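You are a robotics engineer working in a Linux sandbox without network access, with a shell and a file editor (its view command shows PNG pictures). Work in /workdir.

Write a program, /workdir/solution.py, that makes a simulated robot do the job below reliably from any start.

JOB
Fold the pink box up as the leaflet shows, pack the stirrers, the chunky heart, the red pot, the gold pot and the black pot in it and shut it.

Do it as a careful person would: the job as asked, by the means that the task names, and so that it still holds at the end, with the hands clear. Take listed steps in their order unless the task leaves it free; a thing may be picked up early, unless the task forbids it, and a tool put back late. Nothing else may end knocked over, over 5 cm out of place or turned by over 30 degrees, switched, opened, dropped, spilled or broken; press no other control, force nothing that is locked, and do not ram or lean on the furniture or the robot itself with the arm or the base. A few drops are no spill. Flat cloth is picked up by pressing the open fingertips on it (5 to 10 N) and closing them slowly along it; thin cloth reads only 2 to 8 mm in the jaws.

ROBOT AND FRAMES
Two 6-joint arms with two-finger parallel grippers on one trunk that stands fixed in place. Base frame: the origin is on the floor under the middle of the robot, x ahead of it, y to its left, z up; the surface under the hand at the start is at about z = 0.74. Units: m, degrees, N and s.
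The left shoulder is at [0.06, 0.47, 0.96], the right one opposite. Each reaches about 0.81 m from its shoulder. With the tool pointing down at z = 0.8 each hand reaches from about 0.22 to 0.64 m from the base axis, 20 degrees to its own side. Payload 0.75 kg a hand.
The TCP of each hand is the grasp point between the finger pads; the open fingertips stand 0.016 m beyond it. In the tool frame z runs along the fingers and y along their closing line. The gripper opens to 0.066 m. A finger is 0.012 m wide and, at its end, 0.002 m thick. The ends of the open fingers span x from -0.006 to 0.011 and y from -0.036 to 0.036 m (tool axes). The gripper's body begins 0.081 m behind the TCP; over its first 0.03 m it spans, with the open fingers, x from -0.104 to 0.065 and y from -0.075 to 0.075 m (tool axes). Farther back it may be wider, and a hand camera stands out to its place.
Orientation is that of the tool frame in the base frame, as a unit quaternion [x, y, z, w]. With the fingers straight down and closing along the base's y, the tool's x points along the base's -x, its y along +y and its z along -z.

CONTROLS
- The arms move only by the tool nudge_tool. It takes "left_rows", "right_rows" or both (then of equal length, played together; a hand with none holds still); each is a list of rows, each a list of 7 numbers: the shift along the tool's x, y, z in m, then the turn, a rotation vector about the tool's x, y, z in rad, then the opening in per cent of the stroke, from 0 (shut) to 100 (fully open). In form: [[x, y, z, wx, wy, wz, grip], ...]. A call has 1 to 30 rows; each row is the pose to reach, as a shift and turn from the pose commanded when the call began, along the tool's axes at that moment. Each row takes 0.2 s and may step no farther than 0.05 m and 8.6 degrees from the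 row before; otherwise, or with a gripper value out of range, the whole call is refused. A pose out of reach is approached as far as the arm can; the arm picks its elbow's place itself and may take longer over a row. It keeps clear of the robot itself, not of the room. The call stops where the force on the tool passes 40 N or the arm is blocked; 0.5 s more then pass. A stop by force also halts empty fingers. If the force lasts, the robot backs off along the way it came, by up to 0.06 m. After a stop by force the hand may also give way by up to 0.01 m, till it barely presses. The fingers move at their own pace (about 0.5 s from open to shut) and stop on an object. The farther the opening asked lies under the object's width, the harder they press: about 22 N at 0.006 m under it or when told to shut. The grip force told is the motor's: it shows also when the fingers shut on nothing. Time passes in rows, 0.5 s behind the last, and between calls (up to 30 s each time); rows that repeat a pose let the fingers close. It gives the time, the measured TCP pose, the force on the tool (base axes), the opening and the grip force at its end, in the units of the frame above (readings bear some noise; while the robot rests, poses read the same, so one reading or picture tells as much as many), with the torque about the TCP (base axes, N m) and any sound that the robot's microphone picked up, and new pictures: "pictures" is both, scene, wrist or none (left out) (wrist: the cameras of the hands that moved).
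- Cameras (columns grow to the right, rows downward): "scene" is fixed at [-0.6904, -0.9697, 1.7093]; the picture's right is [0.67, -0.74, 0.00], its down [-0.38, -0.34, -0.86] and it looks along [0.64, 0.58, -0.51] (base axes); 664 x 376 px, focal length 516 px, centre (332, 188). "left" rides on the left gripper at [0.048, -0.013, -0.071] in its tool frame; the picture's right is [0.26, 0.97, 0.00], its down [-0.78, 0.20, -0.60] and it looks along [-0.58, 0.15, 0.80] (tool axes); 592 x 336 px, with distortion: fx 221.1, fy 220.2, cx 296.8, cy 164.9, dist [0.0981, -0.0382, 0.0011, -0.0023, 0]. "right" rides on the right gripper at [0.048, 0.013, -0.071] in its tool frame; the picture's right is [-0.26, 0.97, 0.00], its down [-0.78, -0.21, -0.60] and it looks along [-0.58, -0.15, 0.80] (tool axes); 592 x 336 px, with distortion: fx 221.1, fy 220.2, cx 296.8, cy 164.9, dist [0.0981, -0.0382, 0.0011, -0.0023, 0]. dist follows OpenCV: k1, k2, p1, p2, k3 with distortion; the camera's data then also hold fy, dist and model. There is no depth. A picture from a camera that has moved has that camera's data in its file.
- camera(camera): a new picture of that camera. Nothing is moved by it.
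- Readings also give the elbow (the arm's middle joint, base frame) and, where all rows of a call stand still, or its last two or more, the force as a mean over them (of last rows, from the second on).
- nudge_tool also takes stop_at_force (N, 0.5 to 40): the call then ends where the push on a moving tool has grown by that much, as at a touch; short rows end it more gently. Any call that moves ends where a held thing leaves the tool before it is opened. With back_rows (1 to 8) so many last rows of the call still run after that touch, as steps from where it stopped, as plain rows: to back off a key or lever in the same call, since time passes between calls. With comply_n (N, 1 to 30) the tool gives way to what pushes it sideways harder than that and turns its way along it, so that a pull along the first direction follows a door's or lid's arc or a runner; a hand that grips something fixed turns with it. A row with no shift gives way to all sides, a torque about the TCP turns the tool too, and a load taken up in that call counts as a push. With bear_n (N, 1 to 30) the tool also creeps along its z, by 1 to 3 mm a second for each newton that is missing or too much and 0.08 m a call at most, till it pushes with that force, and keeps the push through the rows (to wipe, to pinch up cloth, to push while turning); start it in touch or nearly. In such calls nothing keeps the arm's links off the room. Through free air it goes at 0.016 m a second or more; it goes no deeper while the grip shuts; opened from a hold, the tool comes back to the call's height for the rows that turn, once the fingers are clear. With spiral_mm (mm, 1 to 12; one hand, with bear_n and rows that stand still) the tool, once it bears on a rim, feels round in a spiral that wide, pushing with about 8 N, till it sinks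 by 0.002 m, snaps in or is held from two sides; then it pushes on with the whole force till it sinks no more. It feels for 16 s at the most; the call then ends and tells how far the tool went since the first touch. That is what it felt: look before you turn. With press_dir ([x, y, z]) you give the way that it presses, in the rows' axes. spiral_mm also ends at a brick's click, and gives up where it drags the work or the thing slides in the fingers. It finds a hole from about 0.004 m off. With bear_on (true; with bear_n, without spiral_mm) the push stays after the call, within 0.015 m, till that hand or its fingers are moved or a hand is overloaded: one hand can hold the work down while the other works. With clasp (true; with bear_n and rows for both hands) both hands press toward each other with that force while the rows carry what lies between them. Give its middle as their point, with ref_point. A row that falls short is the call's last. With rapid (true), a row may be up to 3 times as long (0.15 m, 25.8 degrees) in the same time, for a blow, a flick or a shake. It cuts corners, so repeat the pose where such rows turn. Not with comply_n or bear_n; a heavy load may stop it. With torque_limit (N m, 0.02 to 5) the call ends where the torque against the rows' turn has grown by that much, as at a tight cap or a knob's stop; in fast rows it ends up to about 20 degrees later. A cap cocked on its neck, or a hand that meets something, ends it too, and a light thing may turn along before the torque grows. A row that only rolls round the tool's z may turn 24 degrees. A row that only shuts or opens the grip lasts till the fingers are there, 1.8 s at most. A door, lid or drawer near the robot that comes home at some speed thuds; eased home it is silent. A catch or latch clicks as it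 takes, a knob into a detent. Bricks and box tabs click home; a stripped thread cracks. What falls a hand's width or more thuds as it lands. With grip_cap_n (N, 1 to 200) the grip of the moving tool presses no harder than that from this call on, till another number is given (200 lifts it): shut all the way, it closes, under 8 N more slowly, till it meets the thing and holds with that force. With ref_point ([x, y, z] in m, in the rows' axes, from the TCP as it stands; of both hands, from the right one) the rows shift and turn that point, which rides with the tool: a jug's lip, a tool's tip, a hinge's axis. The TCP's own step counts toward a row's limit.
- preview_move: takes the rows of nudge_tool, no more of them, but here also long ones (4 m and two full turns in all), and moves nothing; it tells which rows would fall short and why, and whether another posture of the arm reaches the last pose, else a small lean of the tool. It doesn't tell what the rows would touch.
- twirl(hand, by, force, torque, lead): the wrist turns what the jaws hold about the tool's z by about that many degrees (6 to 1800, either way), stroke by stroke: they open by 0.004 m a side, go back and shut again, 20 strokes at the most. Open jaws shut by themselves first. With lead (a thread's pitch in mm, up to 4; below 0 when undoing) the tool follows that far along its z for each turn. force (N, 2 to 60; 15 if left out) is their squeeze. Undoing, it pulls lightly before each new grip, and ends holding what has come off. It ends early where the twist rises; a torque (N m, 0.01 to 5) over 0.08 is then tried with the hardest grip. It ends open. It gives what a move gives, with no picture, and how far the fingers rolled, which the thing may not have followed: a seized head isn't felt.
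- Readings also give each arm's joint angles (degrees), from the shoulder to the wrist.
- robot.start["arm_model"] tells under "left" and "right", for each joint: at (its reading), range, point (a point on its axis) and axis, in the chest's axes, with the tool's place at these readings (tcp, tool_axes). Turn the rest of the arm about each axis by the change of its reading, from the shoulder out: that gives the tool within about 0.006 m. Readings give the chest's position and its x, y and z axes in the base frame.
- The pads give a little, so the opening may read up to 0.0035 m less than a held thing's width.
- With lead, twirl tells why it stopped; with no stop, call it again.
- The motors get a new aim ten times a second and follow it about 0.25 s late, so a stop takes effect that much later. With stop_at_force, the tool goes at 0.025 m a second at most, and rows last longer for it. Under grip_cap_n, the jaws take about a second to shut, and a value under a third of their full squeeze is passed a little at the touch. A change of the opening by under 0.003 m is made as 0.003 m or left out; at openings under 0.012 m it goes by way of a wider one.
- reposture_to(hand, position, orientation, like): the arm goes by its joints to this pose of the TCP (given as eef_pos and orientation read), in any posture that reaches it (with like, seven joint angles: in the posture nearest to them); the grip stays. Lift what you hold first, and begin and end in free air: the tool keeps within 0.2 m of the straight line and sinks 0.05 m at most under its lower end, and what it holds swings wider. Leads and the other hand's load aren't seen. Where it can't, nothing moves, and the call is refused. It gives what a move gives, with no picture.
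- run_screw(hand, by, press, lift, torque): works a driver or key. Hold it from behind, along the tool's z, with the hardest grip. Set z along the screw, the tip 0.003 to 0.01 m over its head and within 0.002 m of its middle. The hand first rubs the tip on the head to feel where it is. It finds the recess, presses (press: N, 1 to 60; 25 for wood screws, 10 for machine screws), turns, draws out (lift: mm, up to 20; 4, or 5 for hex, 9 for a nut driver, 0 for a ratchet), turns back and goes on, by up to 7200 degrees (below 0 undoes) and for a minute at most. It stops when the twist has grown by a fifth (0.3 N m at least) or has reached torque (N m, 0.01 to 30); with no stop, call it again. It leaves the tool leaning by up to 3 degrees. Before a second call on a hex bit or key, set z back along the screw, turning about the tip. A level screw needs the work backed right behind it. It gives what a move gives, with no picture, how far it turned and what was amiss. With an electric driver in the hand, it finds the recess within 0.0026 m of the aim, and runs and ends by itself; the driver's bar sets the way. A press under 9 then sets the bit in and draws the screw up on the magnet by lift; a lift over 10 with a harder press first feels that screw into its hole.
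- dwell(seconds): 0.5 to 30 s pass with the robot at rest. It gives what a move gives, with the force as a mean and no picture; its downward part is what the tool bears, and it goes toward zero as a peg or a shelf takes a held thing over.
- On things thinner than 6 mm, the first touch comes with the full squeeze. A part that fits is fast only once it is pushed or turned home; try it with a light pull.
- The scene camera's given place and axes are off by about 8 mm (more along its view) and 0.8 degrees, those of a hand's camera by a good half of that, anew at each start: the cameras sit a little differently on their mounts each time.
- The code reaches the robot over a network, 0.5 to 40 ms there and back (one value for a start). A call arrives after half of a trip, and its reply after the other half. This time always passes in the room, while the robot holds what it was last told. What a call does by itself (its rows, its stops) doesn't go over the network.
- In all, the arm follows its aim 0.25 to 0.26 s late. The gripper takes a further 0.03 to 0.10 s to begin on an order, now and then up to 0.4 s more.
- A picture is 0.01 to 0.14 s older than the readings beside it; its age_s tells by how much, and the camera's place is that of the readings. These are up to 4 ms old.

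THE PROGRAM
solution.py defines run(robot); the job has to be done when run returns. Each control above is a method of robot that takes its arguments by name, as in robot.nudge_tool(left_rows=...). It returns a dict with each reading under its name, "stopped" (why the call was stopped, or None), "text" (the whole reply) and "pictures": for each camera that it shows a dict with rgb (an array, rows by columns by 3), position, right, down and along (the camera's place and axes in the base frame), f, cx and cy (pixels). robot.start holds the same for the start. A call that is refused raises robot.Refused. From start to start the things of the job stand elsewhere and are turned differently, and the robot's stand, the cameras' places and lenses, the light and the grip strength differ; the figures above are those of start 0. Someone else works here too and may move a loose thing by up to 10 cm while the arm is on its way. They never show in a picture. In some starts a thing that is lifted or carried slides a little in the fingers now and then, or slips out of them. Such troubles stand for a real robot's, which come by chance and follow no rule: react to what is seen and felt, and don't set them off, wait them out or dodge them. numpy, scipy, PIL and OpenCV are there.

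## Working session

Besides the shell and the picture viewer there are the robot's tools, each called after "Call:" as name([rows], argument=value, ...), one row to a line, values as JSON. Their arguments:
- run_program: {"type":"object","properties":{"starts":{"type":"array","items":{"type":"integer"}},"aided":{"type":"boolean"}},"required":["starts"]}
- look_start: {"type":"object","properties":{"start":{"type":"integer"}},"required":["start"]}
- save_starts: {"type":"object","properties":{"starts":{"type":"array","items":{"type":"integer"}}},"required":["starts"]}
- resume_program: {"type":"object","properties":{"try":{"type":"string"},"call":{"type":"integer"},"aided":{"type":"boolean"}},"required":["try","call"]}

Start 0 reads:
time: 0.0
left_eef_pos: [0.3844, 0.3328, 1.0693]
left_orientation: [0.0, 1.0, 0.004, -0.009]
left_contact_force: [0.1, 1.0, -0.2]
left_wrist_torque: [0.01, -0.05, -0.01]
left_finger_gap: 0.066
left_gripper_force: 0.0
left_joint angles: [22.9, -0.6, 0.0, 89.0, 0.0, 92.8, 22.8]
left_elbow: [0.1119, 0.4482, 1.261]
right_eef_pos: [0.3487, -0.043, 0.9907]
right_orientation: [-0.005, 1.0, -0.01, -0.006]
right_contact_force: [1.0, 1.0, 0.2]
right_wrist_torque: [-0.04, 0.05, -0.04]
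right_finger_gap: 0.066
right_gripper_force: 0.1
right_joint angles: [55.9, 34.9, 0.0, 51.6, 0.0, 94.8, 55.4]
right_elbow: [0.184, -0.2871, 1.172]
chest position: [-0.0, -0.0, 0.9599]
chest axes: [[1.0, 0.0004, 0.0], [-0.0004, 1.0, 0.0], [0.0, 0.0, 1.0]]
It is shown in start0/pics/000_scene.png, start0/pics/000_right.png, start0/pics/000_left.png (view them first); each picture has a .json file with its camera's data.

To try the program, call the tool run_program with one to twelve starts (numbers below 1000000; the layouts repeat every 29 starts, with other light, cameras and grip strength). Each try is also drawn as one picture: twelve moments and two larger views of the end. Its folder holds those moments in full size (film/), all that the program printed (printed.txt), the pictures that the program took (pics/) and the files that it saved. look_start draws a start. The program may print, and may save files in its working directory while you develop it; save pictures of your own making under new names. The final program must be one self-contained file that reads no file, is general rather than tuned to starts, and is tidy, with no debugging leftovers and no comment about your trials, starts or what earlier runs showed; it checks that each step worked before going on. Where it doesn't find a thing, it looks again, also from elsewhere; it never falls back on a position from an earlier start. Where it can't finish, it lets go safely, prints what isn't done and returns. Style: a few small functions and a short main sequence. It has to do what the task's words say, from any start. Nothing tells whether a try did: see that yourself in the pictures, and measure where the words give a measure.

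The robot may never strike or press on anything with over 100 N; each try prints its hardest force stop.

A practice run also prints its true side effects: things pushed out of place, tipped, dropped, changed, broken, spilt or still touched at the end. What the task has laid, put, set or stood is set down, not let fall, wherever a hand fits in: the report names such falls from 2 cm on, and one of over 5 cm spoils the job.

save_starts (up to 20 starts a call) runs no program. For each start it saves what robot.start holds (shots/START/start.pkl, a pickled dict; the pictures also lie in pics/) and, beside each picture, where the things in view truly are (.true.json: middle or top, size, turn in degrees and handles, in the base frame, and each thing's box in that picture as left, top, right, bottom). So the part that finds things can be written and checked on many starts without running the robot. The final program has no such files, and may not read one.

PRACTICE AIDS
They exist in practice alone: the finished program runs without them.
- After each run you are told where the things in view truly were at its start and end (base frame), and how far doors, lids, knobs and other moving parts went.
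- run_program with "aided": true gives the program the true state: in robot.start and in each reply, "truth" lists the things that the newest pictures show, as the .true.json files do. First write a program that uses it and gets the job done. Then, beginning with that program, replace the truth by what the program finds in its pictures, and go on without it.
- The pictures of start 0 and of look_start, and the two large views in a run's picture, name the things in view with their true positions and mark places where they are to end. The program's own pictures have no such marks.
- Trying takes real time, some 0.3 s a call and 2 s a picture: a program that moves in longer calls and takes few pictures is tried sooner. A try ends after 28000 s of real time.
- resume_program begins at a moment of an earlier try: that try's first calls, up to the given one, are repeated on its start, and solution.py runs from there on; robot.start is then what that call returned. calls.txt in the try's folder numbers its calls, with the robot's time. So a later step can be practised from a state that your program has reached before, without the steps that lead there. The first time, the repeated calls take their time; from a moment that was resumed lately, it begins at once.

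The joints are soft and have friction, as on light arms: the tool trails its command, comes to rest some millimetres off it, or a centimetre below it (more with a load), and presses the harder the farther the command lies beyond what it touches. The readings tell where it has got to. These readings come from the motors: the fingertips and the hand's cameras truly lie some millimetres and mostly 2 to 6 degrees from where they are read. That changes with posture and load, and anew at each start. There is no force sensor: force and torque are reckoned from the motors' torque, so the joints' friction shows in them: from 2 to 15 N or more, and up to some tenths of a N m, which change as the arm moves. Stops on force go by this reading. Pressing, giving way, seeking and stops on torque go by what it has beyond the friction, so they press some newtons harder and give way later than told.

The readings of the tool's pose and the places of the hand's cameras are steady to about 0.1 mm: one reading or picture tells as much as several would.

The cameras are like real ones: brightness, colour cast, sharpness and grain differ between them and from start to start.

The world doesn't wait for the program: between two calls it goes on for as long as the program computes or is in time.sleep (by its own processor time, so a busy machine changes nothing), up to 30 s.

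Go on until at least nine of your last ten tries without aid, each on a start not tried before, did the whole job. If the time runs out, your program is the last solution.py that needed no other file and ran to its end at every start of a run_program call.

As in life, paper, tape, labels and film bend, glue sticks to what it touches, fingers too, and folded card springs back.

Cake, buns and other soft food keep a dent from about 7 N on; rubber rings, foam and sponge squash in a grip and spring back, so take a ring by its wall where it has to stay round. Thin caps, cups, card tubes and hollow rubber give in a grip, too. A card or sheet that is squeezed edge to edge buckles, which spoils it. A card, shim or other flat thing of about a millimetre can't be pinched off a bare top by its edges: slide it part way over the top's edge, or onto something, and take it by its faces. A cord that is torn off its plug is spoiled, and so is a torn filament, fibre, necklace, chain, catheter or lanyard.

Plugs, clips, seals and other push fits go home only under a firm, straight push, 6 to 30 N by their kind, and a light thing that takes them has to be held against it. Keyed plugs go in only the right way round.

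```bash
cd /workdir; ls -laR . | head -50; nproc; free -g; python3 -V; python3 -c "import cv2, scipy, numpy; print(cv2.__version__, scipy.__version__, numpy.__version__)"; for f in start0/pics/*.json; do echo $f; cat $f; echo; done
```

```text
.:
total 16
drwxr-xr-x  4 agent agent 4096 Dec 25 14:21 .
drwxr-xr-x 22 root  root  4096 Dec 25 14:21 ..
drwxr-xr-x  2 agent agent 4096 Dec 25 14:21 pics
drwxr-xr-x  3 agent agent 4096 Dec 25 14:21 start0

./pics:
total 8
drwxr-xr-x 2 agent agent 4096 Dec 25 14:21 .
drwxr-xr-x 4 agent agent 4096 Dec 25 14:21 ..

./start0:
total 12
drwxr-xr-x 3 agent agent 4096 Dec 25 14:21 .
drwxr-xr-x 4 agent agent 4096 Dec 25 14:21 ..
drwxr-xr-x 2 agent agent 4096 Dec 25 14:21 pics

./start0/pics:
total 944
drwxr-xr-x 2 agent agent   4096 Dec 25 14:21 .
drwxr-xr-x 3 agent agent   4096 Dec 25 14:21 ..
-rw-r--r-- 1 agent agent    275 Jan  1  1970 000_left.json
-rw-r--r-- 1 agent agent 290027 Jan  1  1970 000_left.png
-rw-r--r-- 1 agent agent    278 Jan  1  1970 000_right.json
-rw-r--r-- 1 agent agent 276265 Jan  1  1970 000_right.png
-rw-r--r-- 1 agent agent    197 Jan  1  1970 000_scene.json
-rw-r--r-- 1 agent agent 375117 Jan  1  1970 000_scene.png
2
               total        used        free      shared  buff/cache   available
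Mem:               3           0           3           0           0           3
Swap:              0           0           0
Python 3.13.15
4.12.0 1.16.1 2.3.5
start0/pics/000_left.json
{"position": [0.338, 0.3201, 1.1417], "right": [-0.2542, 0.9671, 0.0124], "down": [0.7869, 0.1993, 0.584], "along": [0.5623, 0.1582, -0.8116], "f": 221.1, "cx": 296.8, "cy": 164.9, "fy": 220.2, "dist": [0.0981, -0.0382, 0.0011, -0.0023, 0], "model": "radial", "age_s": 0.104}
start0/pics/000_right.json
{"position": [0.3016, -0.0293, 1.0622], "right": [0.2485, 0.9684, -0.0217], "down": [0.7846, -0.1881, 0.5907], "along": [0.568, -0.1638, -0.8065], "f": 221.1, "cx": 296.8, "cy": 164.9, "fy": 220.2, "dist": [0.0981, -0.0382, 0.0011, -0.0023, 0], "model": "radial", "age_s": 0.13}
start0/pics/000_scene.json
{"position": [-0.6904, -0.9697, 1.7093], "right": [0.669, -0.7432, 0.0], "down": [-0.3777, -0.34, -0.8612], "along": [0.6401, 0.5762, -0.5082], "f": 516.5, "cx": 332.0, "cy": 188.0, "age_s": 0.133}
```

View /workdir/start0/pics/000_scene.png

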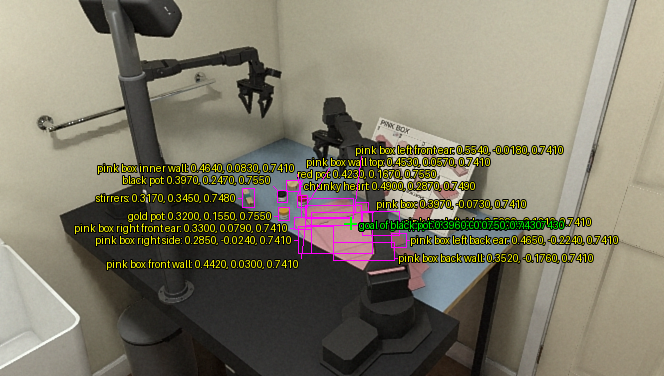

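View /workdir/start0/pics/000_right.png

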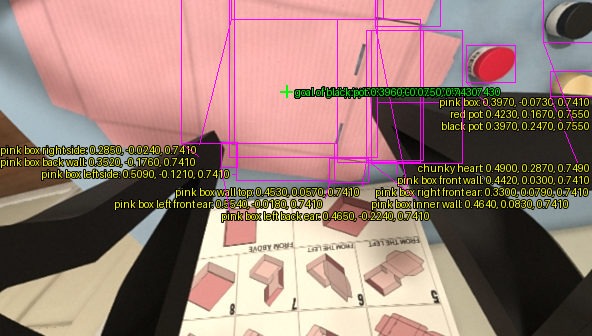

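View /workdir/start0/pics/000_left.png

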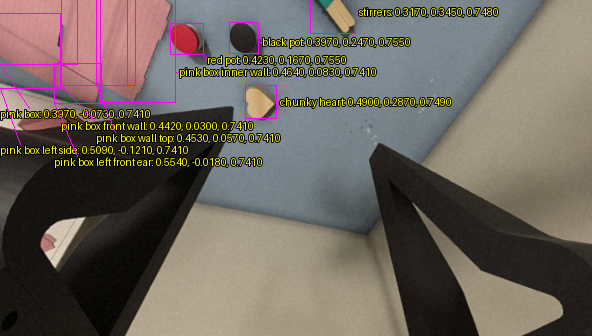

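Call:
save_starts(starts=[0,1,2,3,4,5,6,7,8,9,10,11,12,13,14,15,16,17,18,19])

```text
shots/0: start.pkl, pics/000_scene.true.json, pics/000_right.true.json, pics/000_left.true.json
shots/1: start.pkl, pics/000_scene.true.json, pics/000_right.true.json, pics/000_left.true.json
shots/2: start.pkl, pics/000_scene.true.json, pics/000_right.true.json, pics/000_left.true.json
shots/3: start.pkl, pics/000_scene.true.json, pics/000_right.true.json, pics/000_left.true.json
shots/4: start.pkl, pics/000_scene.true.json, pics/000_right.true.json, pics/000_left.true.json
shots/5: start.pkl, pics/000_scene.true.json, pics/000_right.true.json, pics/000_left.true.json
shots/6: start.pkl, pics/000_scene.true.json, pics/000_right.true.json, pics/000_left.true.json
shots/7: start.pkl, pics/000_scene.true.json, pics/000_right.true.json, pics/000_left.true.json
shots/8: start.pkl, pics/000_scene.true.json, pics/000_right.true.json, pics/000_left.true.json
shots/9: start.pkl, pics/000_scene.true.json, pics/000_right.true.json, pics/000_left.true.json
shots/10: start.pkl, pics/000_scene.true.json, pics/000_right.true.json, pics/000_left.true.json
shots/11: start.pkl, pics/000_scene.true.json, pics/000_right.true.json, pics/000_left.true.json
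shots/12: start.pkl, pics/000_scene.true.json, pics/000_right.true.json, pics/000_left.true.json
shots/13: start.pkl, pics/000_scene.true.json, pics/000_right.true.json, pics/000_left.true.json
shots/14: start.pkl, pics/000_scene.true.json, pics/000_right.true.json, pics/000_left.true.json
shots/15: start.pkl, pics/000_scene.true.json, pics/000_right.true.json, pics/000_left.true.json
shots/16: start.pkl, pics/000_scene.true.json, pics/000_right.true.json, pics/000_left.true.json
shots/17: start.pkl, pics/000_scene.true.json, pics/000_right.true.json, pics/000_left.true.json
shots/18: start.pkl, pics/000_scene.true.json, pics/000_right.true.json, pics/000_left.true.json
shots/19: start.pkl, pics/000_scene.true.json, pics/000_right.true.json, pics/000_left.true.json
```

```bash
cd /workdir; ls shots shots/0 shots/0/pics; cat shots/0/pics/*scene*.true.json
```

```text
shots:
0
1
10
11
12
13
14
15
16
17
18
19
2
3
4
5
6
7
8
9

shots/0:
pics
start.pkl

shots/0/pics:
000_left.json
000_left.png
000_left.true.json
000_right.json
000_right.png
000_right.true.json
000_scene.json
000_scene.png
000_scene.true.json
{"time_s": 0.0, "things": [{"name": "pink box", "centre": [0.397, -0.073, 0.741], "size": [0.193, 0.173, 0.003], "yaw": 157.0, "tilt": 0, "foot_top_z": [0.74, 0.743], "box": [311, 212, 372, 253]}, {"name": "stirrers", "centre": [0.317, 0.345, 0.748], "size": [0.113, 0.02, 0.017], "yaw": 62.0, "tilt": 0, "foot_top_z": [0.74, 0.757], "box": [242, 188, 254, 207]}, {"name": "pink box inside", "top": [0.396, -0.075, 0.743], "size": [0.166, 0.136], "yaw": 157.0}, {"name": "chunky heart", "centre": [0.49, 0.287, 0.749], "size": [0.054, 0.05, 0.018], "yaw": -163.0, "tilt": 0, "foot_top_z": [0.74, 0.758], "box": [286, 180, 300, 191]}, {"name": "red pot", "centre": [0.423, 0.167,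 0.755], "size": [0.037, 0.037, 0.031], "yaw": -16.0, "tilt": 0, "foot_top_z": [0.74, 0.771], "box": [297, 195, 307, 207]}, {"name": "gold pot", "centre": [0.32, 0.155, 0.755], "size": [0.037, 0.037, 0.031], "yaw": 100.0, "tilt": 0, "foot_top_z": [0.74, 0.771], "box": [278, 207, 289, 220]}, {"name": "black pot", "centre": [0.397, 0.247, 0.755], "size": [0.037, 0.037, 0.031], "yaw": -106.0, "tilt": 0, "foot_top_z": [0.74, 0.771], "box": [277, 190, 287, 202]}, {"name": "pink box right side", "centre": [0.285, -0.024, 0.741], "moves": "turns", "axis": [0.4, 0.92, 0.0], "pivot": [0.308, -0.035, 0.741], "now": 0.0, "shut_open": [90.0, 0.0], "box": [298, 226, 333, 253]}, {"name": "pink box front wall", "centre": [0.442, 0.03, 0.741], "moves": "turns", "axis": [0.92, -0.4, 0.0], "pivot": [0.431, 0.007, 0.741], "now": -0.0, "shut_open": [90.0, 0.0], "box": [305, 205, 361, 225]}, {"name": "pink box back wall", "centre": [0.352, -0.176, 0.741], "moves": "turns", "axis": [-0.92, 0.4, 0.0], "pivot": [0.363, -0.152, 0.741], "now": -0.0, "shut_open": [90.0, 0.0], "box": [333, 242, 394, 260]}, {"name": "pink box right front ear", "centre": [0.33, 0.079, 0.741], "handles": [[0.343, 0.098, 0.741]], "moves": "turns", "axis": [0.92, -0.4, 0.0], "pivot": [0.317, 0.052, 0.741], "now": -0.0, "shut_open": [90.0, 0.0], "box": [294, 217, 311, 229]}, {"name": "pink box wall top", "centre": [0.453, 0.057, 0.741], "moves": "turns", "axis": [0.92, -0.4, 0.0], "pivot": [0.452, 0.053, 0.741], "now": -0.0, "shut_open": [90.0, 0.0], "box": [306, 205, 353, 218]}, {"name": "pink box inner wall", "centre": [0.464, 0.083, 0.741], "handles": [[0.471, 0.098, 0.741]], "moves": "turns", "axis": [0.92, -0.4, 0.0], "pivot": [0.454, 0.06, 0.741], "now": -0.0, "shut_open": [90.0, 0.0], "box": [301, 198, 353, 217]},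 {"name": "pink box left side", "centre": [0.509, -0.121, 0.741], "moves": "turns", "axis": [-0.4, -0.92, 0.0], "pivot": [0.486, -0.111, 0.741], "now": 0.0, "shut_open": [90.0, 0.0], "box": [362, 211, 399, 235]}, {"name": "pink box left front ear", "centre": [0.554, -0.018, 0.741], "handles": [[0.553, 0.007, 0.741]], "moves": "turns", "axis": [0.92, -0.4, 0.0], "pivot": [0.543, -0.045, 0.741], "now": -0.0, "shut_open": [90.0, 0.0], "box": [355, 202, 368, 212]}, {"name": "pink box left back ear", "centre": [0.465, -0.224, 0.741], "handles": [[0.447, -0.24, 0.741]], "moves": "turns", "axis": [-0.92, 0.4, 0.0], "pivot": [0.477, -0.198, 0.741], "now": 0.0, "shut_open": [90.0, 0.0], "box": [391, 233, 406, 247]}]}
```

```bash
cd /workdir; python3 -c "
import pickle, json
s=pickle.load(open('shots/0/start.pkl','rb'))
for k,v in s.items():
    if k=='pictures':
        for c,p in v.items(): print(c,{a:(b if a!='rgb' else b.shape) for a,b in p.items()})
    else: print(k,':',v)
"
python3 - <<'E'
import json
allt={}
for c in ['scene','left','right']:
    for t in json.load(open(f'/workdir/shots/0/pics/000_{c}.true.json'))['things']:
        allt[t['name']]=t
for k,t in allt.items(): print(t)
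E
```

```text
stopped : None
text : time: 0.0
left_eef_pos: [0.3844, 0.3328, 1.0693]
left_orientation: [0.0, 1.0, 0.004, -0.009]
left_contact_force: [0.1, 1.0, -0.2]
left_wrist_torque: [0.01, -0.05, -0.01]
left_finger_gap: 0.066
left_gripper_force: 0.0
left_joint angles: [22.9, -0.6, 0.0, 89.0, 0.0, 92.8, 22.8]
left_elbow: [0.1119, 0.4482, 1.261]
right_eef_pos: [0.3487, -0.043, 0.9907]
right_orientation: [-0.005, 1.0, -0.01, -0.006]
right_contact_force: [1.0, 1.0, 0.2]
right_wrist_torque: [-0.04, 0.05, -0.04]
right_finger_gap: 0.066
right_gripper_force: 0.1
right_joint angles: [55.9, 34.9, 0.0, 51.6, 0.0, 94.8, 55.4]
right_elbow: [0.184, -0.2871, 1.172]
chest position: [-0.0, -0.0, 0.9599]
chest axes: [[1.0, 0.0004, 0.0], [-0.0004, 1.0, 0.0], [0.0, 0.0, 1.0]]
time : 0.0
left_eef_pos : [0.3844, 0.3328, 1.0693]
left_orientation : [0.0, 1.0, 0.004, -0.009]
left_contact_force : [0.1, 1.0, -0.2]
left_wrist_torque : [0.01, -0.05, -0.01]
left_finger_gap : 0.066
left_gripper_force : 0.0
left_joint angles : [22.9, -0.6, 0.0, 89.0, 0.0, 92.8, 22.8]
left_elbow : [0.1119, 0.4482, 1.261]
right_eef_pos : [0.3487, -0.043, 0.9907]
right_orientation : [-0.005, 1.0, -0.01, -0.006]
right_contact_force : [1.0, 1.0, 0.2]
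right_wrist_torque : [-0.04, 0.05, -0.04]
right_finger_gap : 0.066
right_gripper_force : 0.1
right_joint angles : [55.9, 34.9, 0.0, 51.6, 0.0, 94.8, 55.4]
right_elbow : [0.184, -0.2871, 1.172]
chest position : [-0.0, -0.0, 0.9599]
chest axes : [[1.0, 0.0004, 0.0], [-0.0004, 1.0, 0.0], [0.0, 0.0, 1.0]]
scene {'position': array([-0.6904, -0.9697,  1.7093]), 'right': array([ 0.669 , -0.7432,  0.    ]), 'down': array([-0.3777, -0.34  , -0.8612]), 'along': array([ 0.6401,  0.5762, -0.5082]), 'f': 516.5, 'cx': 332.0, 'cy': 188.0, 'age_s': 0.133, 'rgb': (376, 664, 3)}
right {'position': array([ 0.3016, -0.0293,  1.0622]), 'right': array([ 0.2485,  0.9684, -0.0217]), 'down': array([ 0.7846, -0.1881,  0.5907]), 'along': array([ 0.568 , -0.1638, -0.8065]), 'f': 221.1, 'cx': 296.8, 'cy': 164.9, 'fy': 220.2, 'dist': array([ 0.0981, -0.0382,  0.0011, -0.0023,  0.    ]), 'model': 'radial', 'age_s': 0.13, 'rgb': (336, 592, 3)}
left {'position': array([0.338 , 0.3201, 1.1417]), 'right': array([-0.2542,  0.9671,  0.0124]), 'down': array([0.7869, 0.1993, 0.584 ]), 'along': array([ 0.5623,  0.1582, -0.8116]), 'f': 221.1, 'cx': 296.8, 'cy': 164.9, 'fy': 220.2, 'dist': array([ 0.0981, -0.0382,  0.0011, -0.0023,  0.    ]), 'model': 'radial', 'age_s': 0.104, 'rgb': (336, 592, 3)}
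arm_model : {'left': {'at': [22.95, -0.62, 0.0, 89.01, -0.05, 92.77, 22.83], 'range': [[-175.0, 175.0], [-104.0, 70.0], [0.0, 0.0], [2.0, 178.0], [-175.0, 175.0], [-105.0, 126.0], [-175.0, 175.0]], 'point': [[0.06, 0.47, -0.048], [0.06, 0.47, 0.0], [0.06, 0.47, 0.0], [0.1118, 0.4481, 0.3006], [0.2959, 0.3701, 0.3063], [0.388, 0.3311, 0.3091], [0.3861, 0.332, 0.2043]], 'axis': [[0.0, 0.0, -1.0], [0.3899, 0.9209, 0.0], [0.0, 0.0, 0.0], [0.3899, 0.9209, 0.0], [-0.9205, 0.3897, -0.0281], [0.3898, 0.9209, 0.0009], [0.0182, -0.0086, 0.9998]], 'slides': [False, False, False, False, False, False, False], 'tcp': [0.3844, 0.3329, 0.1094], 'tool_axes': [[-0.9998, 0.0012, 0.0174], [0.0014, 1.0, 0.0086], [-0.0174, 0.0086, -0.9998]]}, 'right': {'at': [55.92, 34.86, 0.0, 51.62, 0.01, 94.81, 55.42], 'range': [[-175.0, 175.0], [-104.0, 70.0], [0.0, 0.0], [2.0, 178.0], [-175.0, 175.0], [-105.0, 126.0], [-175.0, 175.0]], 'point': [[0.06, -0.47, -0.0481], [0.06, -0.47, 0.0], [0.06, -0.47, 0.0], [0.1834, -0.2875, 0.2121], [0.2953, -0.1222, 0.2244], [0.3512, -0.0395, 0.2306], [0.3499, -0.0414, 0.1259]], 'axis': [[0.0, 0.0, 1.0], [-0.8283, 0.5603, 0.0], [0.0, 0.0, 0.0], [-0.8283, 0.5603, 0.0], [0.5592, 0.8267, 0.0615], [-0.8283, 0.5603, 0.0002], [-0.0127, -0.0185, -0.9997]], 'slides': [False, False, False, False, False, False, False], 'tcp': [0.3487, -0.0432, 0.0309], 'tool_axes': [[-0.9999, -0.008, 0.0121], [-0.0082, 0.9998, -0.0184], [-0.0119, -0.0185, -0.9998]]}}
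{'name': 'pink box', 'centre': [0.397, -0.073, 0.741], 'size': [0.193, 0.173, 0.003], 'yaw': 157.0, 'tilt': 0, 'foot_top_z': [0.74, 0.743], 'box': [229, -7, 377, 157]}
{'name': 'stirrers', 'centre': [0.317, 0.345, 0.748], 'size': [0.113, 0.02, 0.017], 'yaw': 62.0, 'tilt': 0, 'foot_top_z': [0.74, 0.757]}
{'name': 'pink box inside', 'top': [0.396, -0.075, 0.743], 'size': [0.166, 0.136], 'yaw': 157.0}
{'name': 'chunky heart', 'centre': [0.49, 0.287, 0.749], 'size': [0.054, 0.05, 0.018], 'yaw': -163.0, 'tilt': 0, 'foot_top_z': [0.74, 0.758], 'box': [550, 71, 605, 96]}
{'name': 'red pot', 'centre': [0.423, 0.167, 0.755], 'size': [0.037, 0.037, 0.031], 'yaw': -16.0, 'tilt': 0, 'foot_top_z': [0.74, 0.771], 'box': [466, 45, 515, 82]}
{'name': 'gold pot', 'centre': [0.32, 0.155, 0.755], 'size': [0.037, 0.037, 0.031], 'yaw': 100.0, 'tilt': 0, 'foot_top_z': [0.74, 0.771]}
{'name': 'black pot', 'centre': [0.397, 0.247, 0.755], 'size': [0.037, 0.037, 0.031], 'yaw': -106.0, 'tilt': 0, 'foot_top_z': [0.74, 0.771], 'box': [543, -2, 602, 42]}
{'name': 'pink box right side', 'centre': [0.285, -0.024, 0.741], 'moves': 'turns', 'axis': [0.4, 0.92, 0.0], 'pivot': [0.308, -0.035, 0.741], 'now': 0.0, 'shut_open': [90.0, 0.0], 'box': [231, -12, 383, 19]}
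{'name': 'pink box front wall', 'centre': [0.442, 0.03, 0.741], 'moves': 'turns', 'axis': [0.92, -0.4, 0.0], 'pivot': [0.431, 0.007, 0.741], 'now': -0.0, 'shut_open': [90.0, 0.0], 'box': [337, 19, 420, 162]}
{'name': 'pink box back wall', 'centre': [0.352, -0.176, 0.741], 'moves': 'turns', 'axis': [-0.92, 0.4, 0.0], 'pivot': [0.363, -0.152, 0.741], 'now': -0.0, 'shut_open': [90.0, 0.0], 'box': [181, -13, 234, 143]}
{'name': 'pink box right front ear', 'centre': [0.33, 0.079, 0.741], 'handles': [[0.343, 0.098, 0.741]], 'moves': 'turns', 'axis': [0.92, -0.4, 0.0], 'pivot': [0.317, 0.052, 0.741], 'now': -0.0, 'shut_open': [90.0, 0.0], 'box': [375, -13, 440, 26]}
{'name': 'pink box wall top', 'centre': [0.453, 0.057, 0.741], 'moves': 'turns', 'axis': [0.92, -0.4, 0.0], 'pivot': [0.452, 0.053, 0.741], 'now': -0.0, 'shut_open': [90.0, 0.0], 'box': [366, 30, 423, 160]}
{'name': 'pink box inner wall', 'centre': [0.464, 0.083, 0.741], 'handles': [[0.471, 0.098, 0.741]], 'moves': 'turns', 'axis': [0.92, -0.4, 0.0], 'pivot': [0.454, 0.06, 0.741], 'now': -0.0, 'shut_open': [90.0, 0.0], 'box': [371, 30, 462, 163]}
{'name': 'pink box left side', 'centre': [0.509, -0.121, 0.741], 'moves': 'turns', 'axis': [-0.4, -0.92, 0.0], 'pivot': [0.486, -0.111, 0.741], 'now': 0.0, 'shut_open': [90.0, 0.0], 'box': [236, 143, 334, 180]}
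{'name': 'pink box left front ear', 'centre': [0.554, -0.018, 0.741], 'handles': [[0.553, 0.007, 0.741]], 'moves': 'turns', 'axis': [0.92, -0.4, 0.0], 'pivot': [0.543, -0.045, 0.741], 'now': -0.0, 'shut_open': [90.0, 0.0], 'box': [329, 158, 368, 182]}
{'name': 'pink box left back ear', 'centre': [0.465, -0.224, 0.741], 'handles': [[0.447, -0.24, 0.741]], 'moves': 'turns', 'axis': [-0.92, 0.4, 0.0], 'pivot': [0.477, -0.198, 0.741], 'now': 0.0, 'shut_open': [90.0, 0.0], 'box': [221, 142, 237, 167]}
```

Call:
save_starts(starts=[20,21,22,23,24,25,26,27,28,29,30,31,32,33,34,35,36,37,38,39])

```text
shots/20: start.pkl, pics/000_scene.true.json, pics/000_right.true.json, pics/000_left.true.json
shots/21: start.pkl, pics/000_scene.true.json, pics/000_right.true.json, pics/000_left.true.json
shots/22: start.pkl, pics/000_scene.true.json, pics/000_right.true.json, pics/000_left.true.json
shots/23: start.pkl, pics/000_scene.true.json, pics/000_right.true.json, pics/000_left.true.json
shots/24: start.pkl, pics/000_scene.true.json, pics/000_right.true.json, pics/000_left.true.json
shots/25: start.pkl, pics/000_scene.true.json, pics/000_right.true.json, pics/000_left.true.json
shots/26: start.pkl, pics/000_scene.true.json, pics/000_right.true.json, pics/000_left.true.json
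shots/27: start.pkl, pics/000_scene.true.json, pics/000_right.true.json, pics/000_left.true.json
shots/28: start.pkl, pics/000_scene.true.json, pics/000_right.true.json, pics/000_left.true.json
shots/29: start.pkl, pics/000_scene.true.json, pics/000_right.true.json, pics/000_left.true.json
shots/30: start.pkl, pics/000_scene.true.json, pics/000_right.true.json, pics/000_left.true.json
shots/31: start.pkl, pics/000_scene.true.json, pics/000_right.true.json, pics/000_left.true.json
shots/32: start.pkl, pics/000_scene.true.json, pics/000_right.true.json, pics/000_left.true.json
shots/33: start.pkl, pics/000_scene.true.json, pics/000_right.true.json, pics/000_left.true.json
shots/34: start.pkl, pics/000_scene.true.json, pics/000_right.true.json, pics/000_left.true.json
shots/35: start.pkl, pics/000_scene.true.json, pics/000_right.true.json, pics/000_left.true.json
shots/36: start.pkl, pics/000_scene.true.json, pics/000_right.true.json, pics/000_left.true.json
shots/37: start.pkl, pics/000_scene.true.json, pics/000_right.true.json, pics/000_left.true.json
shots/38: start.pkl, pics/000_scene.true.json, pics/000_right.true.json, pics/000_left.true.json
shots/39: start.pkl, pics/000_scene.true.json, pics/000_right.true.json, pics/000_left.true.json
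```

```bash
cd /workdir; mkdir -p tmp; python3 - <<'E'
import json,pickle,numpy as np
from PIL import Image
for s in range(40):
    allt={}
    for c in ['scene','left','right']:
        for t in json.load(open(f'/workdir/shots/{s}/pics/000_{c}.true.json'))['things']:
            allt[t['name']]=t
    b=allt['pink box']
    print(s,b['centre'],b['size'],b['yaw'],allt.get('pink box inside',{}).get('size'),' | '.join(f"{k[:6]} {t['centre'][:2]} {t['size']} {t['yaw']}" for k,t in allt.items() if not k.startswith('pink')))
for g in range(3):
    im=Image.new('RGB',(664*3,376*4))
    for i in range(12):
        s=pickle.load(open(f'shots/{g*12+i}/start.pkl','rb'))
        im.paste(Image.fromarray(s['pictures']['scene']['rgb']),(664*(i%3),376*(i//3)))
    im.save(f'tmp/scenes{g}.png')
E
```

```text
0 [0.397, -0.073, 0.741] [0.193, 0.173, 0.003] 157.0 [0.166, 0.136] stirre [0.317, 0.345] [0.113, 0.02, 0.017] 62.0 | chunky [0.49, 0.287] [0.054, 0.05, 0.018] -163.0 | red po [0.423, 0.167] [0.037, 0.037, 0.031] -16.0 | gold p [0.32, 0.155] [0.037, 0.037, 0.031] 100.0 | black  [0.397, 0.247] [0.037, 0.037, 0.031] -106.0
1 [0.335, -0.096, 0.741] [0.193, 0.173, 0.003] -162.0 [0.166, 0.136] stirre [0.511, 0.105] [0.113, 0.02, 0.017] -38.0 | chunky [0.314, 0.184] [0.054, 0.05, 0.018] 116.0 | red po [0.533, 0.252] [0.037, 0.037, 0.031] -40.0 | gold p [0.433, 0.301] [0.037, 0.037, 0.031] 124.0 | black  [0.435, 0.368] [0.037, 0.037, 0.031] -47.0
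2 [0.379, -0.1, 0.741] [0.193, 0.173, 0.003] 153.0 [0.166, 0.136] stirre [0.325, 0.311] [0.113, 0.02, 0.017] -90.0 | chunky [0.402, 0.305] [0.054, 0.05, 0.018] -86.0 | red po [0.394, 0.149] [0.037, 0.037, 0.031] -108.0 | gold p [0.52, 0.116] [0.037, 0.037, 0.031] 116.0 | black  [0.525, 0.27] [0.037, 0.037, 0.031] 175.0
3 [0.4, -0.047, 0.741] [0.193, 0.173, 0.003] 162.0 [0.166, 0.136] stirre [0.488, 0.292] [0.113, 0.02, 0.017] -86.0 | chunky [0.306, 0.36] [0.054, 0.05, 0.018] -64.0 | red po [0.431, 0.301] [0.037, 0.037, 0.031] -57.0 | gold p [0.351, 0.206] [0.037, 0.037, 0.031] 49.0 | black  [0.558, 0.278] [0.037, 0.037, 0.031] 60.0
4 [0.428, -0.074, 0.741] [0.193, 0.173, 0.003] -180.0 [0.166, 0.136] stirre [0.353, 0.224] [0.113, 0.02, 0.017] 93.0 | chunky [0.371, 0.36] [0.054, 0.05, 0.018] 138.0 | red po [0.527, 0.258] [0.037, 0.037, 0.031] 6.0 | gold p [0.601, 0.267] [0.037, 0.037, 0.031] 123.0 | black  [0.541, 0.185] [0.037, 0.037, 0.031] -5.0
5 [0.396, -0.075, 0.741] [0.193, 0.173, 0.003] 148.0 [0.166, 0.136] stirre [0.395, 0.352] [0.113, 0.02, 0.017] -92.0 | chunky [0.443, 0.194] [0.054, 0.05, 0.018] -50.0 | red po [0.322, 0.194] [0.037, 0.037, 0.031] 56.0 | gold p [0.28, 0.343] [0.037, 0.037, 0.031] 98.0 | black  [0.545, 0.132] [0.037, 0.037, 0.031] -78.0
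6 [0.418, -0.027, 0.741] [0.193, 0.173, 0.003] 179.0 [0.166, 0.136] stirre [0.563, 0.289] [0.113, 0.02, 0.017] -175.0 | chunky [0.38, 0.311] [0.054, 0.05, 0.018] -162.0 | red po [0.3, 0.184] [0.037, 0.037, 0.031] 52.0 | gold p [0.284, 0.333] [0.037, 0.037, 0.031] -79.0 | black  [0.385, 0.194] [0.037, 0.037, 0.031] 39.0
7 [0.414, -0.136, 0.741] [0.193, 0.173, 0.003] 170.0 [0.166, 0.136] stirre [0.528, 0.24] [0.113, 0.02, 0.017] -75.0 | chunky [0.631, 0.252] [0.054, 0.05, 0.018] 89.0 | red po [0.349, 0.149] [0.037, 0.037, 0.031] 163.0 | gold p [0.499, 0.35] [0.037, 0.037, 0.031] 85.0 | black  [0.485, 0.124] [0.037, 0.037, 0.031] 43.0
8 [0.33, -0.06, 0.741] [0.193, 0.173, 0.003] 152.0 [0.166, 0.136] stirre [0.371, 0.363] [0.113, 0.02, 0.017] -174.0 | chunky [0.565, 0.283] [0.054, 0.05, 0.018] 124.0 | red po [0.477, 0.354] [0.037, 0.037, 0.031] -44.0 | gold p [0.345, 0.183] [0.037, 0.037, 0.031] -3.0 | black  [0.472, 0.25] [0.037, 0.037, 0.031] 11.0
9 [0.447, -0.141, 0.741] [0.193, 0.173, 0.003] 158.0 [0.166, 0.136] stirre [0.477, 0.207] [0.113, 0.02, 0.017] 13.0 | chunky [0.331, 0.122] [0.054, 0.05, 0.018] -47.0 | red po [0.543, 0.114] [0.037, 0.037, 0.031] 64.0 | gold p [0.345, 0.326] [0.037, 0.037, 0.031] 81.0 | black  [0.653, 0.201] [0.037, 0.037, 0.031] -97.0
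10 [0.427, -0.152, 0.741] [0.193, 0.173, 0.003] 175.0 [0.166, 0.136] stirre [0.451, 0.107] [0.113, 0.02, 0.017] -165.0 | chunky [0.325, 0.323] [0.054, 0.05, 0.018] 41.0 | red po [0.317, 0.232] [0.037, 0.037, 0.031] 138.0 | gold p [0.64, 0.243] [0.037, 0.037, 0.031] 167.0 | black  [0.493, 0.285] [0.037, 0.037, 0.031] 2.0
11 [0.345, -0.037, 0.741] [0.193, 0.173, 0.003] 166.0 [0.166, 0.136] stirre [0.307, 0.361] [0.113, 0.02, 0.017] 99.0 | chunky [0.427, 0.291] [0.054, 0.05, 0.018] -54.0 | red po [0.362, 0.205] [0.037, 0.037, 0.031] 173.0 | gold p [0.585, 0.246] [0.037, 0.037, 0.031] 53.0 | black  [0.507, 0.189] [0.037, 0.037, 0.031] -34.0
12 [0.416, -0.146, 0.741] [0.193, 0.173, 0.003] -162.0 [0.166, 0.136] stirre [0.558, 0.147] [0.113, 0.02, 0.017] -102.0 | chunky [0.297, 0.311] [0.054, 0.05, 0.018] 22.0 | red po [0.332, 0.107] [0.037, 0.037, 0.031] -100.0 | gold p [0.457, 0.299] [0.037, 0.037, 0.031] -162.0 | black  [0.416, 0.12] [0.037, 0.037, 0.031] -158.0
13 [0.393, -0.103, 0.741] [0.193, 0.173, 0.003] -168.0 [0.166, 0.136] stirre [0.418, 0.23] [0.113, 0.02, 0.017] 139.0 | chunky [0.305, 0.297] [0.054, 0.05, 0.018] -104.0 | red po [0.356, 0.388] [0.037, 0.037, 0.031] -101.0 | gold p [0.301, 0.194] [0.037, 0.037, 0.031] 132.0 | black  [0.322, 0.128] [0.037, 0.037, 0.031] -91.0
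14 [0.429, -0.071, 0.741] [0.193, 0.173, 0.003] -176.0 [0.166, 0.136] stirre [0.536, 0.284] [0.113, 0.02, 0.017] -153.0 | chunky [0.334, 0.336] [0.054, 0.05, 0.018] 42.0 | red po [0.452, 0.183] [0.037, 0.037, 0.031] 75.0 | gold p [0.299, 0.249] [0.037, 0.037, 0.031] 72.0 | black  [0.522, 0.186] [0.037, 0.037, 0.031] -121.0
15 [0.293, -0.137, 0.741] [0.193, 0.173, 0.003] 152.0 [0.166, 0.136] stirre [0.445, 0.111] [0.113, 0.02, 0.017] 39.0 | black  [0.445, 0.3] [0.037, 0.037, 0.031] -108.0 | box le [0.615, -0.063] [0.42, 0.193, 0.265] -90.0
16 [0.366, -0.132, 0.741] [0.193, 0.173, 0.003] 168.0 [0.166, 0.136] stirre [0.503, 0.084] [0.113, 0.02, 0.017] -69.0 | chunky [0.359, 0.142] [0.054, 0.05, 0.018] 98.0 | red po [0.337, 0.29] [0.037, 0.037, 0.031] -30.0 | gold p [0.413, 0.312] [0.037, 0.037, 0.031] -179.0 | black  [0.47, 0.315] [0.037, 0.037, 0.031] 169.0
17 [0.367, -0.12, 0.741] [0.193, 0.173, 0.003] 163.0 [0.166, 0.136] stirre [0.55, 0.141] [0.113, 0.02, 0.017] -103.0 | chunky [0.576, 0.313] [0.054, 0.05, 0.018] 178.0 | red po [0.38, 0.13] [0.037, 0.037, 0.031] -117.0 | gold p [0.315, 0.187] [0.037, 0.037, 0.031] 120.0 | black  [0.475, 0.199] [0.037, 0.037, 0.031] -55.0
18 [0.412, -0.142, 0.741] [0.193, 0.173, 0.003] -169.0 [0.166, 0.136] stirre [0.283, 0.28] [0.113, 0.02, 0.017] -72.0 | chunky [0.376, 0.243] [0.054, 0.05, 0.018] -104.0 | red po [0.318, 0.14] [0.037, 0.037, 0.031] -164.0 | gold p [0.58, 0.227] [0.037, 0.037, 0.031] 98.0 | black  [0.396, 0.155] [0.037, 0.037, 0.031] -22.0
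19 [0.397, -0.094, 0.741] [0.193, 0.173, 0.003] 152.0 [0.166, 0.136] stirre [0.526, 0.321] [0.113, 0.02, 0.017] 136.0 | chunky [0.501, 0.216] [0.054, 0.05, 0.018] -38.0 | red po [0.421, 0.242] [0.037, 0.037, 0.031] 65.0 | gold p [0.396, 0.324] [0.037, 0.037, 0.031] -111.0 | black  [0.333, 0.239] [0.037, 0.037, 0.031] -169.0
20 [0.382, -0.135, 0.741] [0.193, 0.173, 0.003] 173.0 [0.166, 0.136] stirre [0.476, 0.175] [0.113, 0.02, 0.017] -93.0 | chunky [0.579, 0.203] [0.054, 0.05, 0.018] -89.0 | red po [0.386, 0.18] [0.037, 0.037, 0.031] -136.0 | gold p [0.303, 0.199] [0.037, 0.037, 0.031] -81.0 | black  [0.461, 0.333] [0.037, 0.037, 0.031] 150.0
21 [0.367, -0.062, 0.741] [0.193, 0.173, 0.003] -170.0 [0.166, 0.136] stirre [0.573, 0.274] [0.113, 0.02, 0.017] -46.0 | chunky [0.314, 0.34] [0.054, 0.05, 0.018] -118.0 | red po [0.424, 0.228] [0.037, 0.037, 0.031] -118.0 | gold p [0.506, 0.387] [0.037, 0.037, 0.031] -175.0 | black  [0.434, 0.357] [0.037, 0.037, 0.031] 2.0
22 [0.432, -0.062, 0.741] [0.193, 0.173, 0.003] -177.0 [0.166, 0.136] stirre [0.599, 0.216] [0.113, 0.02, 0.017] 51.0 | chunky [0.286, 0.36] [0.054, 0.05, 0.018] -172.0 | red po [0.298, 0.287] [0.037, 0.037, 0.031] 29.0 | gold p [0.418, 0.201] [0.037, 0.037, 0.031] 38.0 | black  [0.494, 0.382] [0.037, 0.037, 0.031] -77.0
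23 [0.323, -0.031, 0.741] [0.193, 0.173, 0.003] -162.0 [0.166, 0.136] stirre [0.295, 0.382] [0.113, 0.02, 0.017] 143.0 | chunky [0.417, 0.205] [0.054, 0.05, 0.018] 7.0 | red po [0.348, 0.23] [0.037, 0.037, 0.031] 169.0 | gold p [0.281, 0.216] [0.037, 0.037, 0.031] 59.0 | black  [0.509, 0.165] [0.037, 0.037, 0.031] 74.0
24 [0.445, -0.126, 0.741] [0.193, 0.173, 0.003] 177.0 [0.166, 0.136] stirre [0.348, 0.21] [0.113, 0.02, 0.017] 32.0 | chunky [0.381, 0.343] [0.054, 0.05, 0.018] -120.0 | red po [0.495, 0.247] [0.037, 0.037, 0.031] -8.0 | gold p [0.567, 0.196] [0.037, 0.037, 0.031] 80.0 | black  [0.467, 0.134] [0.037, 0.037, 0.031] -113.0
25 [0.377, -0.043, 0.741] [0.193, 0.173, 0.003] -170.0 [0.166, 0.136] stirre [0.579, 0.313] [0.113, 0.02, 0.017] -80.0 | chunky [0.443, 0.277] [0.054, 0.05, 0.018] -122.0 | red po [0.353, 0.252] [0.037, 0.037, 0.031] -69.0 | gold p [0.283, 0.216] [0.037, 0.037, 0.031] -89.0 | black  [0.57, 0.146] [0.037, 0.037, 0.031] -161.0
26 [0.392, -0.074, 0.741] [0.193, 0.173, 0.003] -164.0 [0.166, 0.136] stirre [0.555, 0.223] [0.113, 0.02, 0.017] -125.0 | chunky [0.59, 0.353] [0.054, 0.05, 0.018] 159.0 | red po [0.455, 0.277] [0.037, 0.037, 0.031] 61.0 | gold p [0.353, 0.39] [0.037, 0.037, 0.031] -25.0 | black  [0.3, 0.181] [0.037, 0.037, 0.031] 94.0
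27 [0.392, -0.148, 0.741] [0.193, 0.173, 0.003] 147.0 [0.166, 0.136] stirre [0.327, 0.296] [0.113, 0.02, 0.017] -102.0 | chunky [0.308, 0.107] [0.054, 0.05, 0.018] 110.0 | red po [0.441, 0.251] [0.037, 0.037, 0.031] -84.0 | gold p [0.506, 0.173] [0.037, 0.037, 0.031] -167.0 | black  [0.389, 0.18] [0.037, 0.037, 0.031] 131.0
28 [0.439, -0.119, 0.741] [0.193, 0.173, 0.003] -170.0 [0.166, 0.136] stirre [0.624, 0.24] [0.113, 0.02, 0.017] -56.0 | chunky [0.537, 0.172] [0.054, 0.05, 0.018] 75.0 | red po [0.303, 0.234] [0.037, 0.037, 0.031] -9.0 | gold p [0.391, 0.181] [0.037, 0.037, 0.031] -136.0 | black  [0.487, 0.267] [0.037, 0.037, 0.031] -178.0
29 [0.397, -0.073, 0.741] [0.193, 0.173, 0.003] 157.0 [0.166, 0.136] stirre [0.317, 0.344] [0.113, 0.02, 0.017] 62.0 | chunky [0.49, 0.286] [0.054, 0.05, 0.018] -163.0 | red po [0.423, 0.166] [0.037, 0.037, 0.031] -16.0 | gold p [0.32, 0.154] [0.037, 0.037, 0.031] 100.0 | black  [0.397, 0.247] [0.037, 0.037, 0.031] -106.0
30 [0.335, -0.096, 0.741] [0.193, 0.173, 0.003] -162.0 [0.166, 0.136] stirre [0.511, 0.105] [0.113, 0.02, 0.017] -38.0 | chunky [0.314, 0.184] [0.054, 0.05, 0.018] 116.0 | red po [0.533, 0.252] [0.037, 0.037, 0.031] -40.0 | gold p [0.433, 0.301] [0.037, 0.037, 0.031] 124.0 | black  [0.435, 0.368] [0.037, 0.037, 0.031] -47.0
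31 [0.379, -0.1, 0.741] [0.193, 0.173, 0.003] 153.0 [0.166, 0.136] stirre [0.325, 0.311] [0.113, 0.02, 0.017] -90.0 | chunky [0.402, 0.305] [0.054, 0.05, 0.018] -86.0 | red po [0.394, 0.149] [0.037, 0.037, 0.031] -108.0 | gold p [0.52, 0.116] [0.037, 0.037, 0.031] 116.0 | black  [0.525, 0.27] [0.037, 0.037, 0.031] 175.0
32 [0.4, -0.047, 0.741] [0.193, 0.173, 0.003] 162.0 [0.166, 0.136] stirre [0.489, 0.291] [0.113, 0.02, 0.017] -86.0 | chunky [0.306, 0.36] [0.054, 0.05, 0.018] -64.0 | red po [0.431, 0.301] [0.037, 0.037, 0.031] -57.0 | gold p [0.351, 0.206] [0.037, 0.037, 0.031] 49.0 | black  [0.558, 0.278] [0.037, 0.037, 0.031] 60.0
33 [0.428, -0.074, 0.741] [0.193, 0.173, 0.003] -180.0 [0.166, 0.136] stirre [0.353, 0.224] [0.113, 0.02, 0.017] 93.0 | chunky [0.371, 0.36] [0.054, 0.05, 0.018] 138.0 | red po [0.527, 0.258] [0.037, 0.037, 0.031] 6.0 | black  [0.541, 0.185] [0.037, 0.037, 0.031] -5.0
34 [0.396, -0.075, 0.741] [0.193, 0.173, 0.003] 149.0 [0.166, 0.136] stirre [0.395, 0.353] [0.113, 0.02, 0.017] -92.0 | chunky [0.443, 0.194] [0.054, 0.05, 0.018] -50.0 | red po [0.322, 0.194] [0.037, 0.037, 0.031] 56.0 | gold p [0.28, 0.344] [0.037, 0.037, 0.031] 98.0 | black  [0.545, 0.132] [0.037, 0.037, 0.031] -78.0
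35 [0.418, -0.027, 0.741] [0.193, 0.173, 0.003] 179.0 [0.166, 0.136] stirre [0.563, 0.289] [0.113, 0.02, 0.017] -175.0 | chunky [0.38, 0.311] [0.054, 0.05, 0.018] -162.0 | red po [0.3, 0.184] [0.037, 0.037, 0.031] 52.0 | gold p [0.284, 0.333] [0.037, 0.037, 0.031] -79.0 | black  [0.385, 0.194] [0.037, 0.037, 0.031] 39.0
36 [0.414, -0.136, 0.741] [0.193, 0.173, 0.003] 170.0 [0.166, 0.136] stirre [0.528, 0.24] [0.113, 0.02, 0.017] -75.0 | chunky [0.631, 0.252] [0.054, 0.05, 0.018] 89.0 | red po [0.349, 0.149] [0.037, 0.037, 0.031] 163.0 | gold p [0.499, 0.35] [0.037, 0.037, 0.031] 85.0 | black  [0.485, 0.124] [0.037, 0.037, 0.031] 43.0
37 [0.33, -0.06, 0.741] [0.193, 0.173, 0.003] 152.0 [0.166, 0.136] stirre [0.371, 0.363] [0.113, 0.02, 0.017] -174.0 | chunky [0.565, 0.283] [0.054, 0.05, 0.018] 124.0 | red po [0.477, 0.354] [0.037, 0.037, 0.031] -44.0 | gold p [0.345, 0.183] [0.037, 0.037, 0.031] -3.0 | black  [0.472, 0.25] [0.037, 0.037, 0.031] 11.0
38 [0.446, -0.141, 0.741] [0.193, 0.173, 0.003] 158.0 [0.166, 0.136] stirre [0.477, 0.207] [0.113, 0.02, 0.017] 13.0 | chunky [0.331, 0.122] [0.054, 0.05, 0.018] -47.0 | red po [0.543, 0.113] [0.037, 0.037, 0.031] 64.0 | gold p [0.345, 0.326] [0.037, 0.037, 0.031] 81.0 | black  [0.654, 0.201] [0.037, 0.037, 0.031] -97.0
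39 [0.427, -0.152, 0.741] [0.193, 0.173, 0.003] 175.0 [0.166, 0.136] stirre [0.451, 0.107] [0.113, 0.02, 0.017] -165.0 | chunky [0.325, 0.323] [0.054, 0.05, 0.018] 41.0 | red po [0.317, 0.232] [0.037, 0.037, 0.031] 138.0 | gold p [0.64, 0.243] [0.037, 0.037, 0.031] 167.0 | black  [0.493, 0.285] [0.037, 0.037, 0.031] 2.0
```

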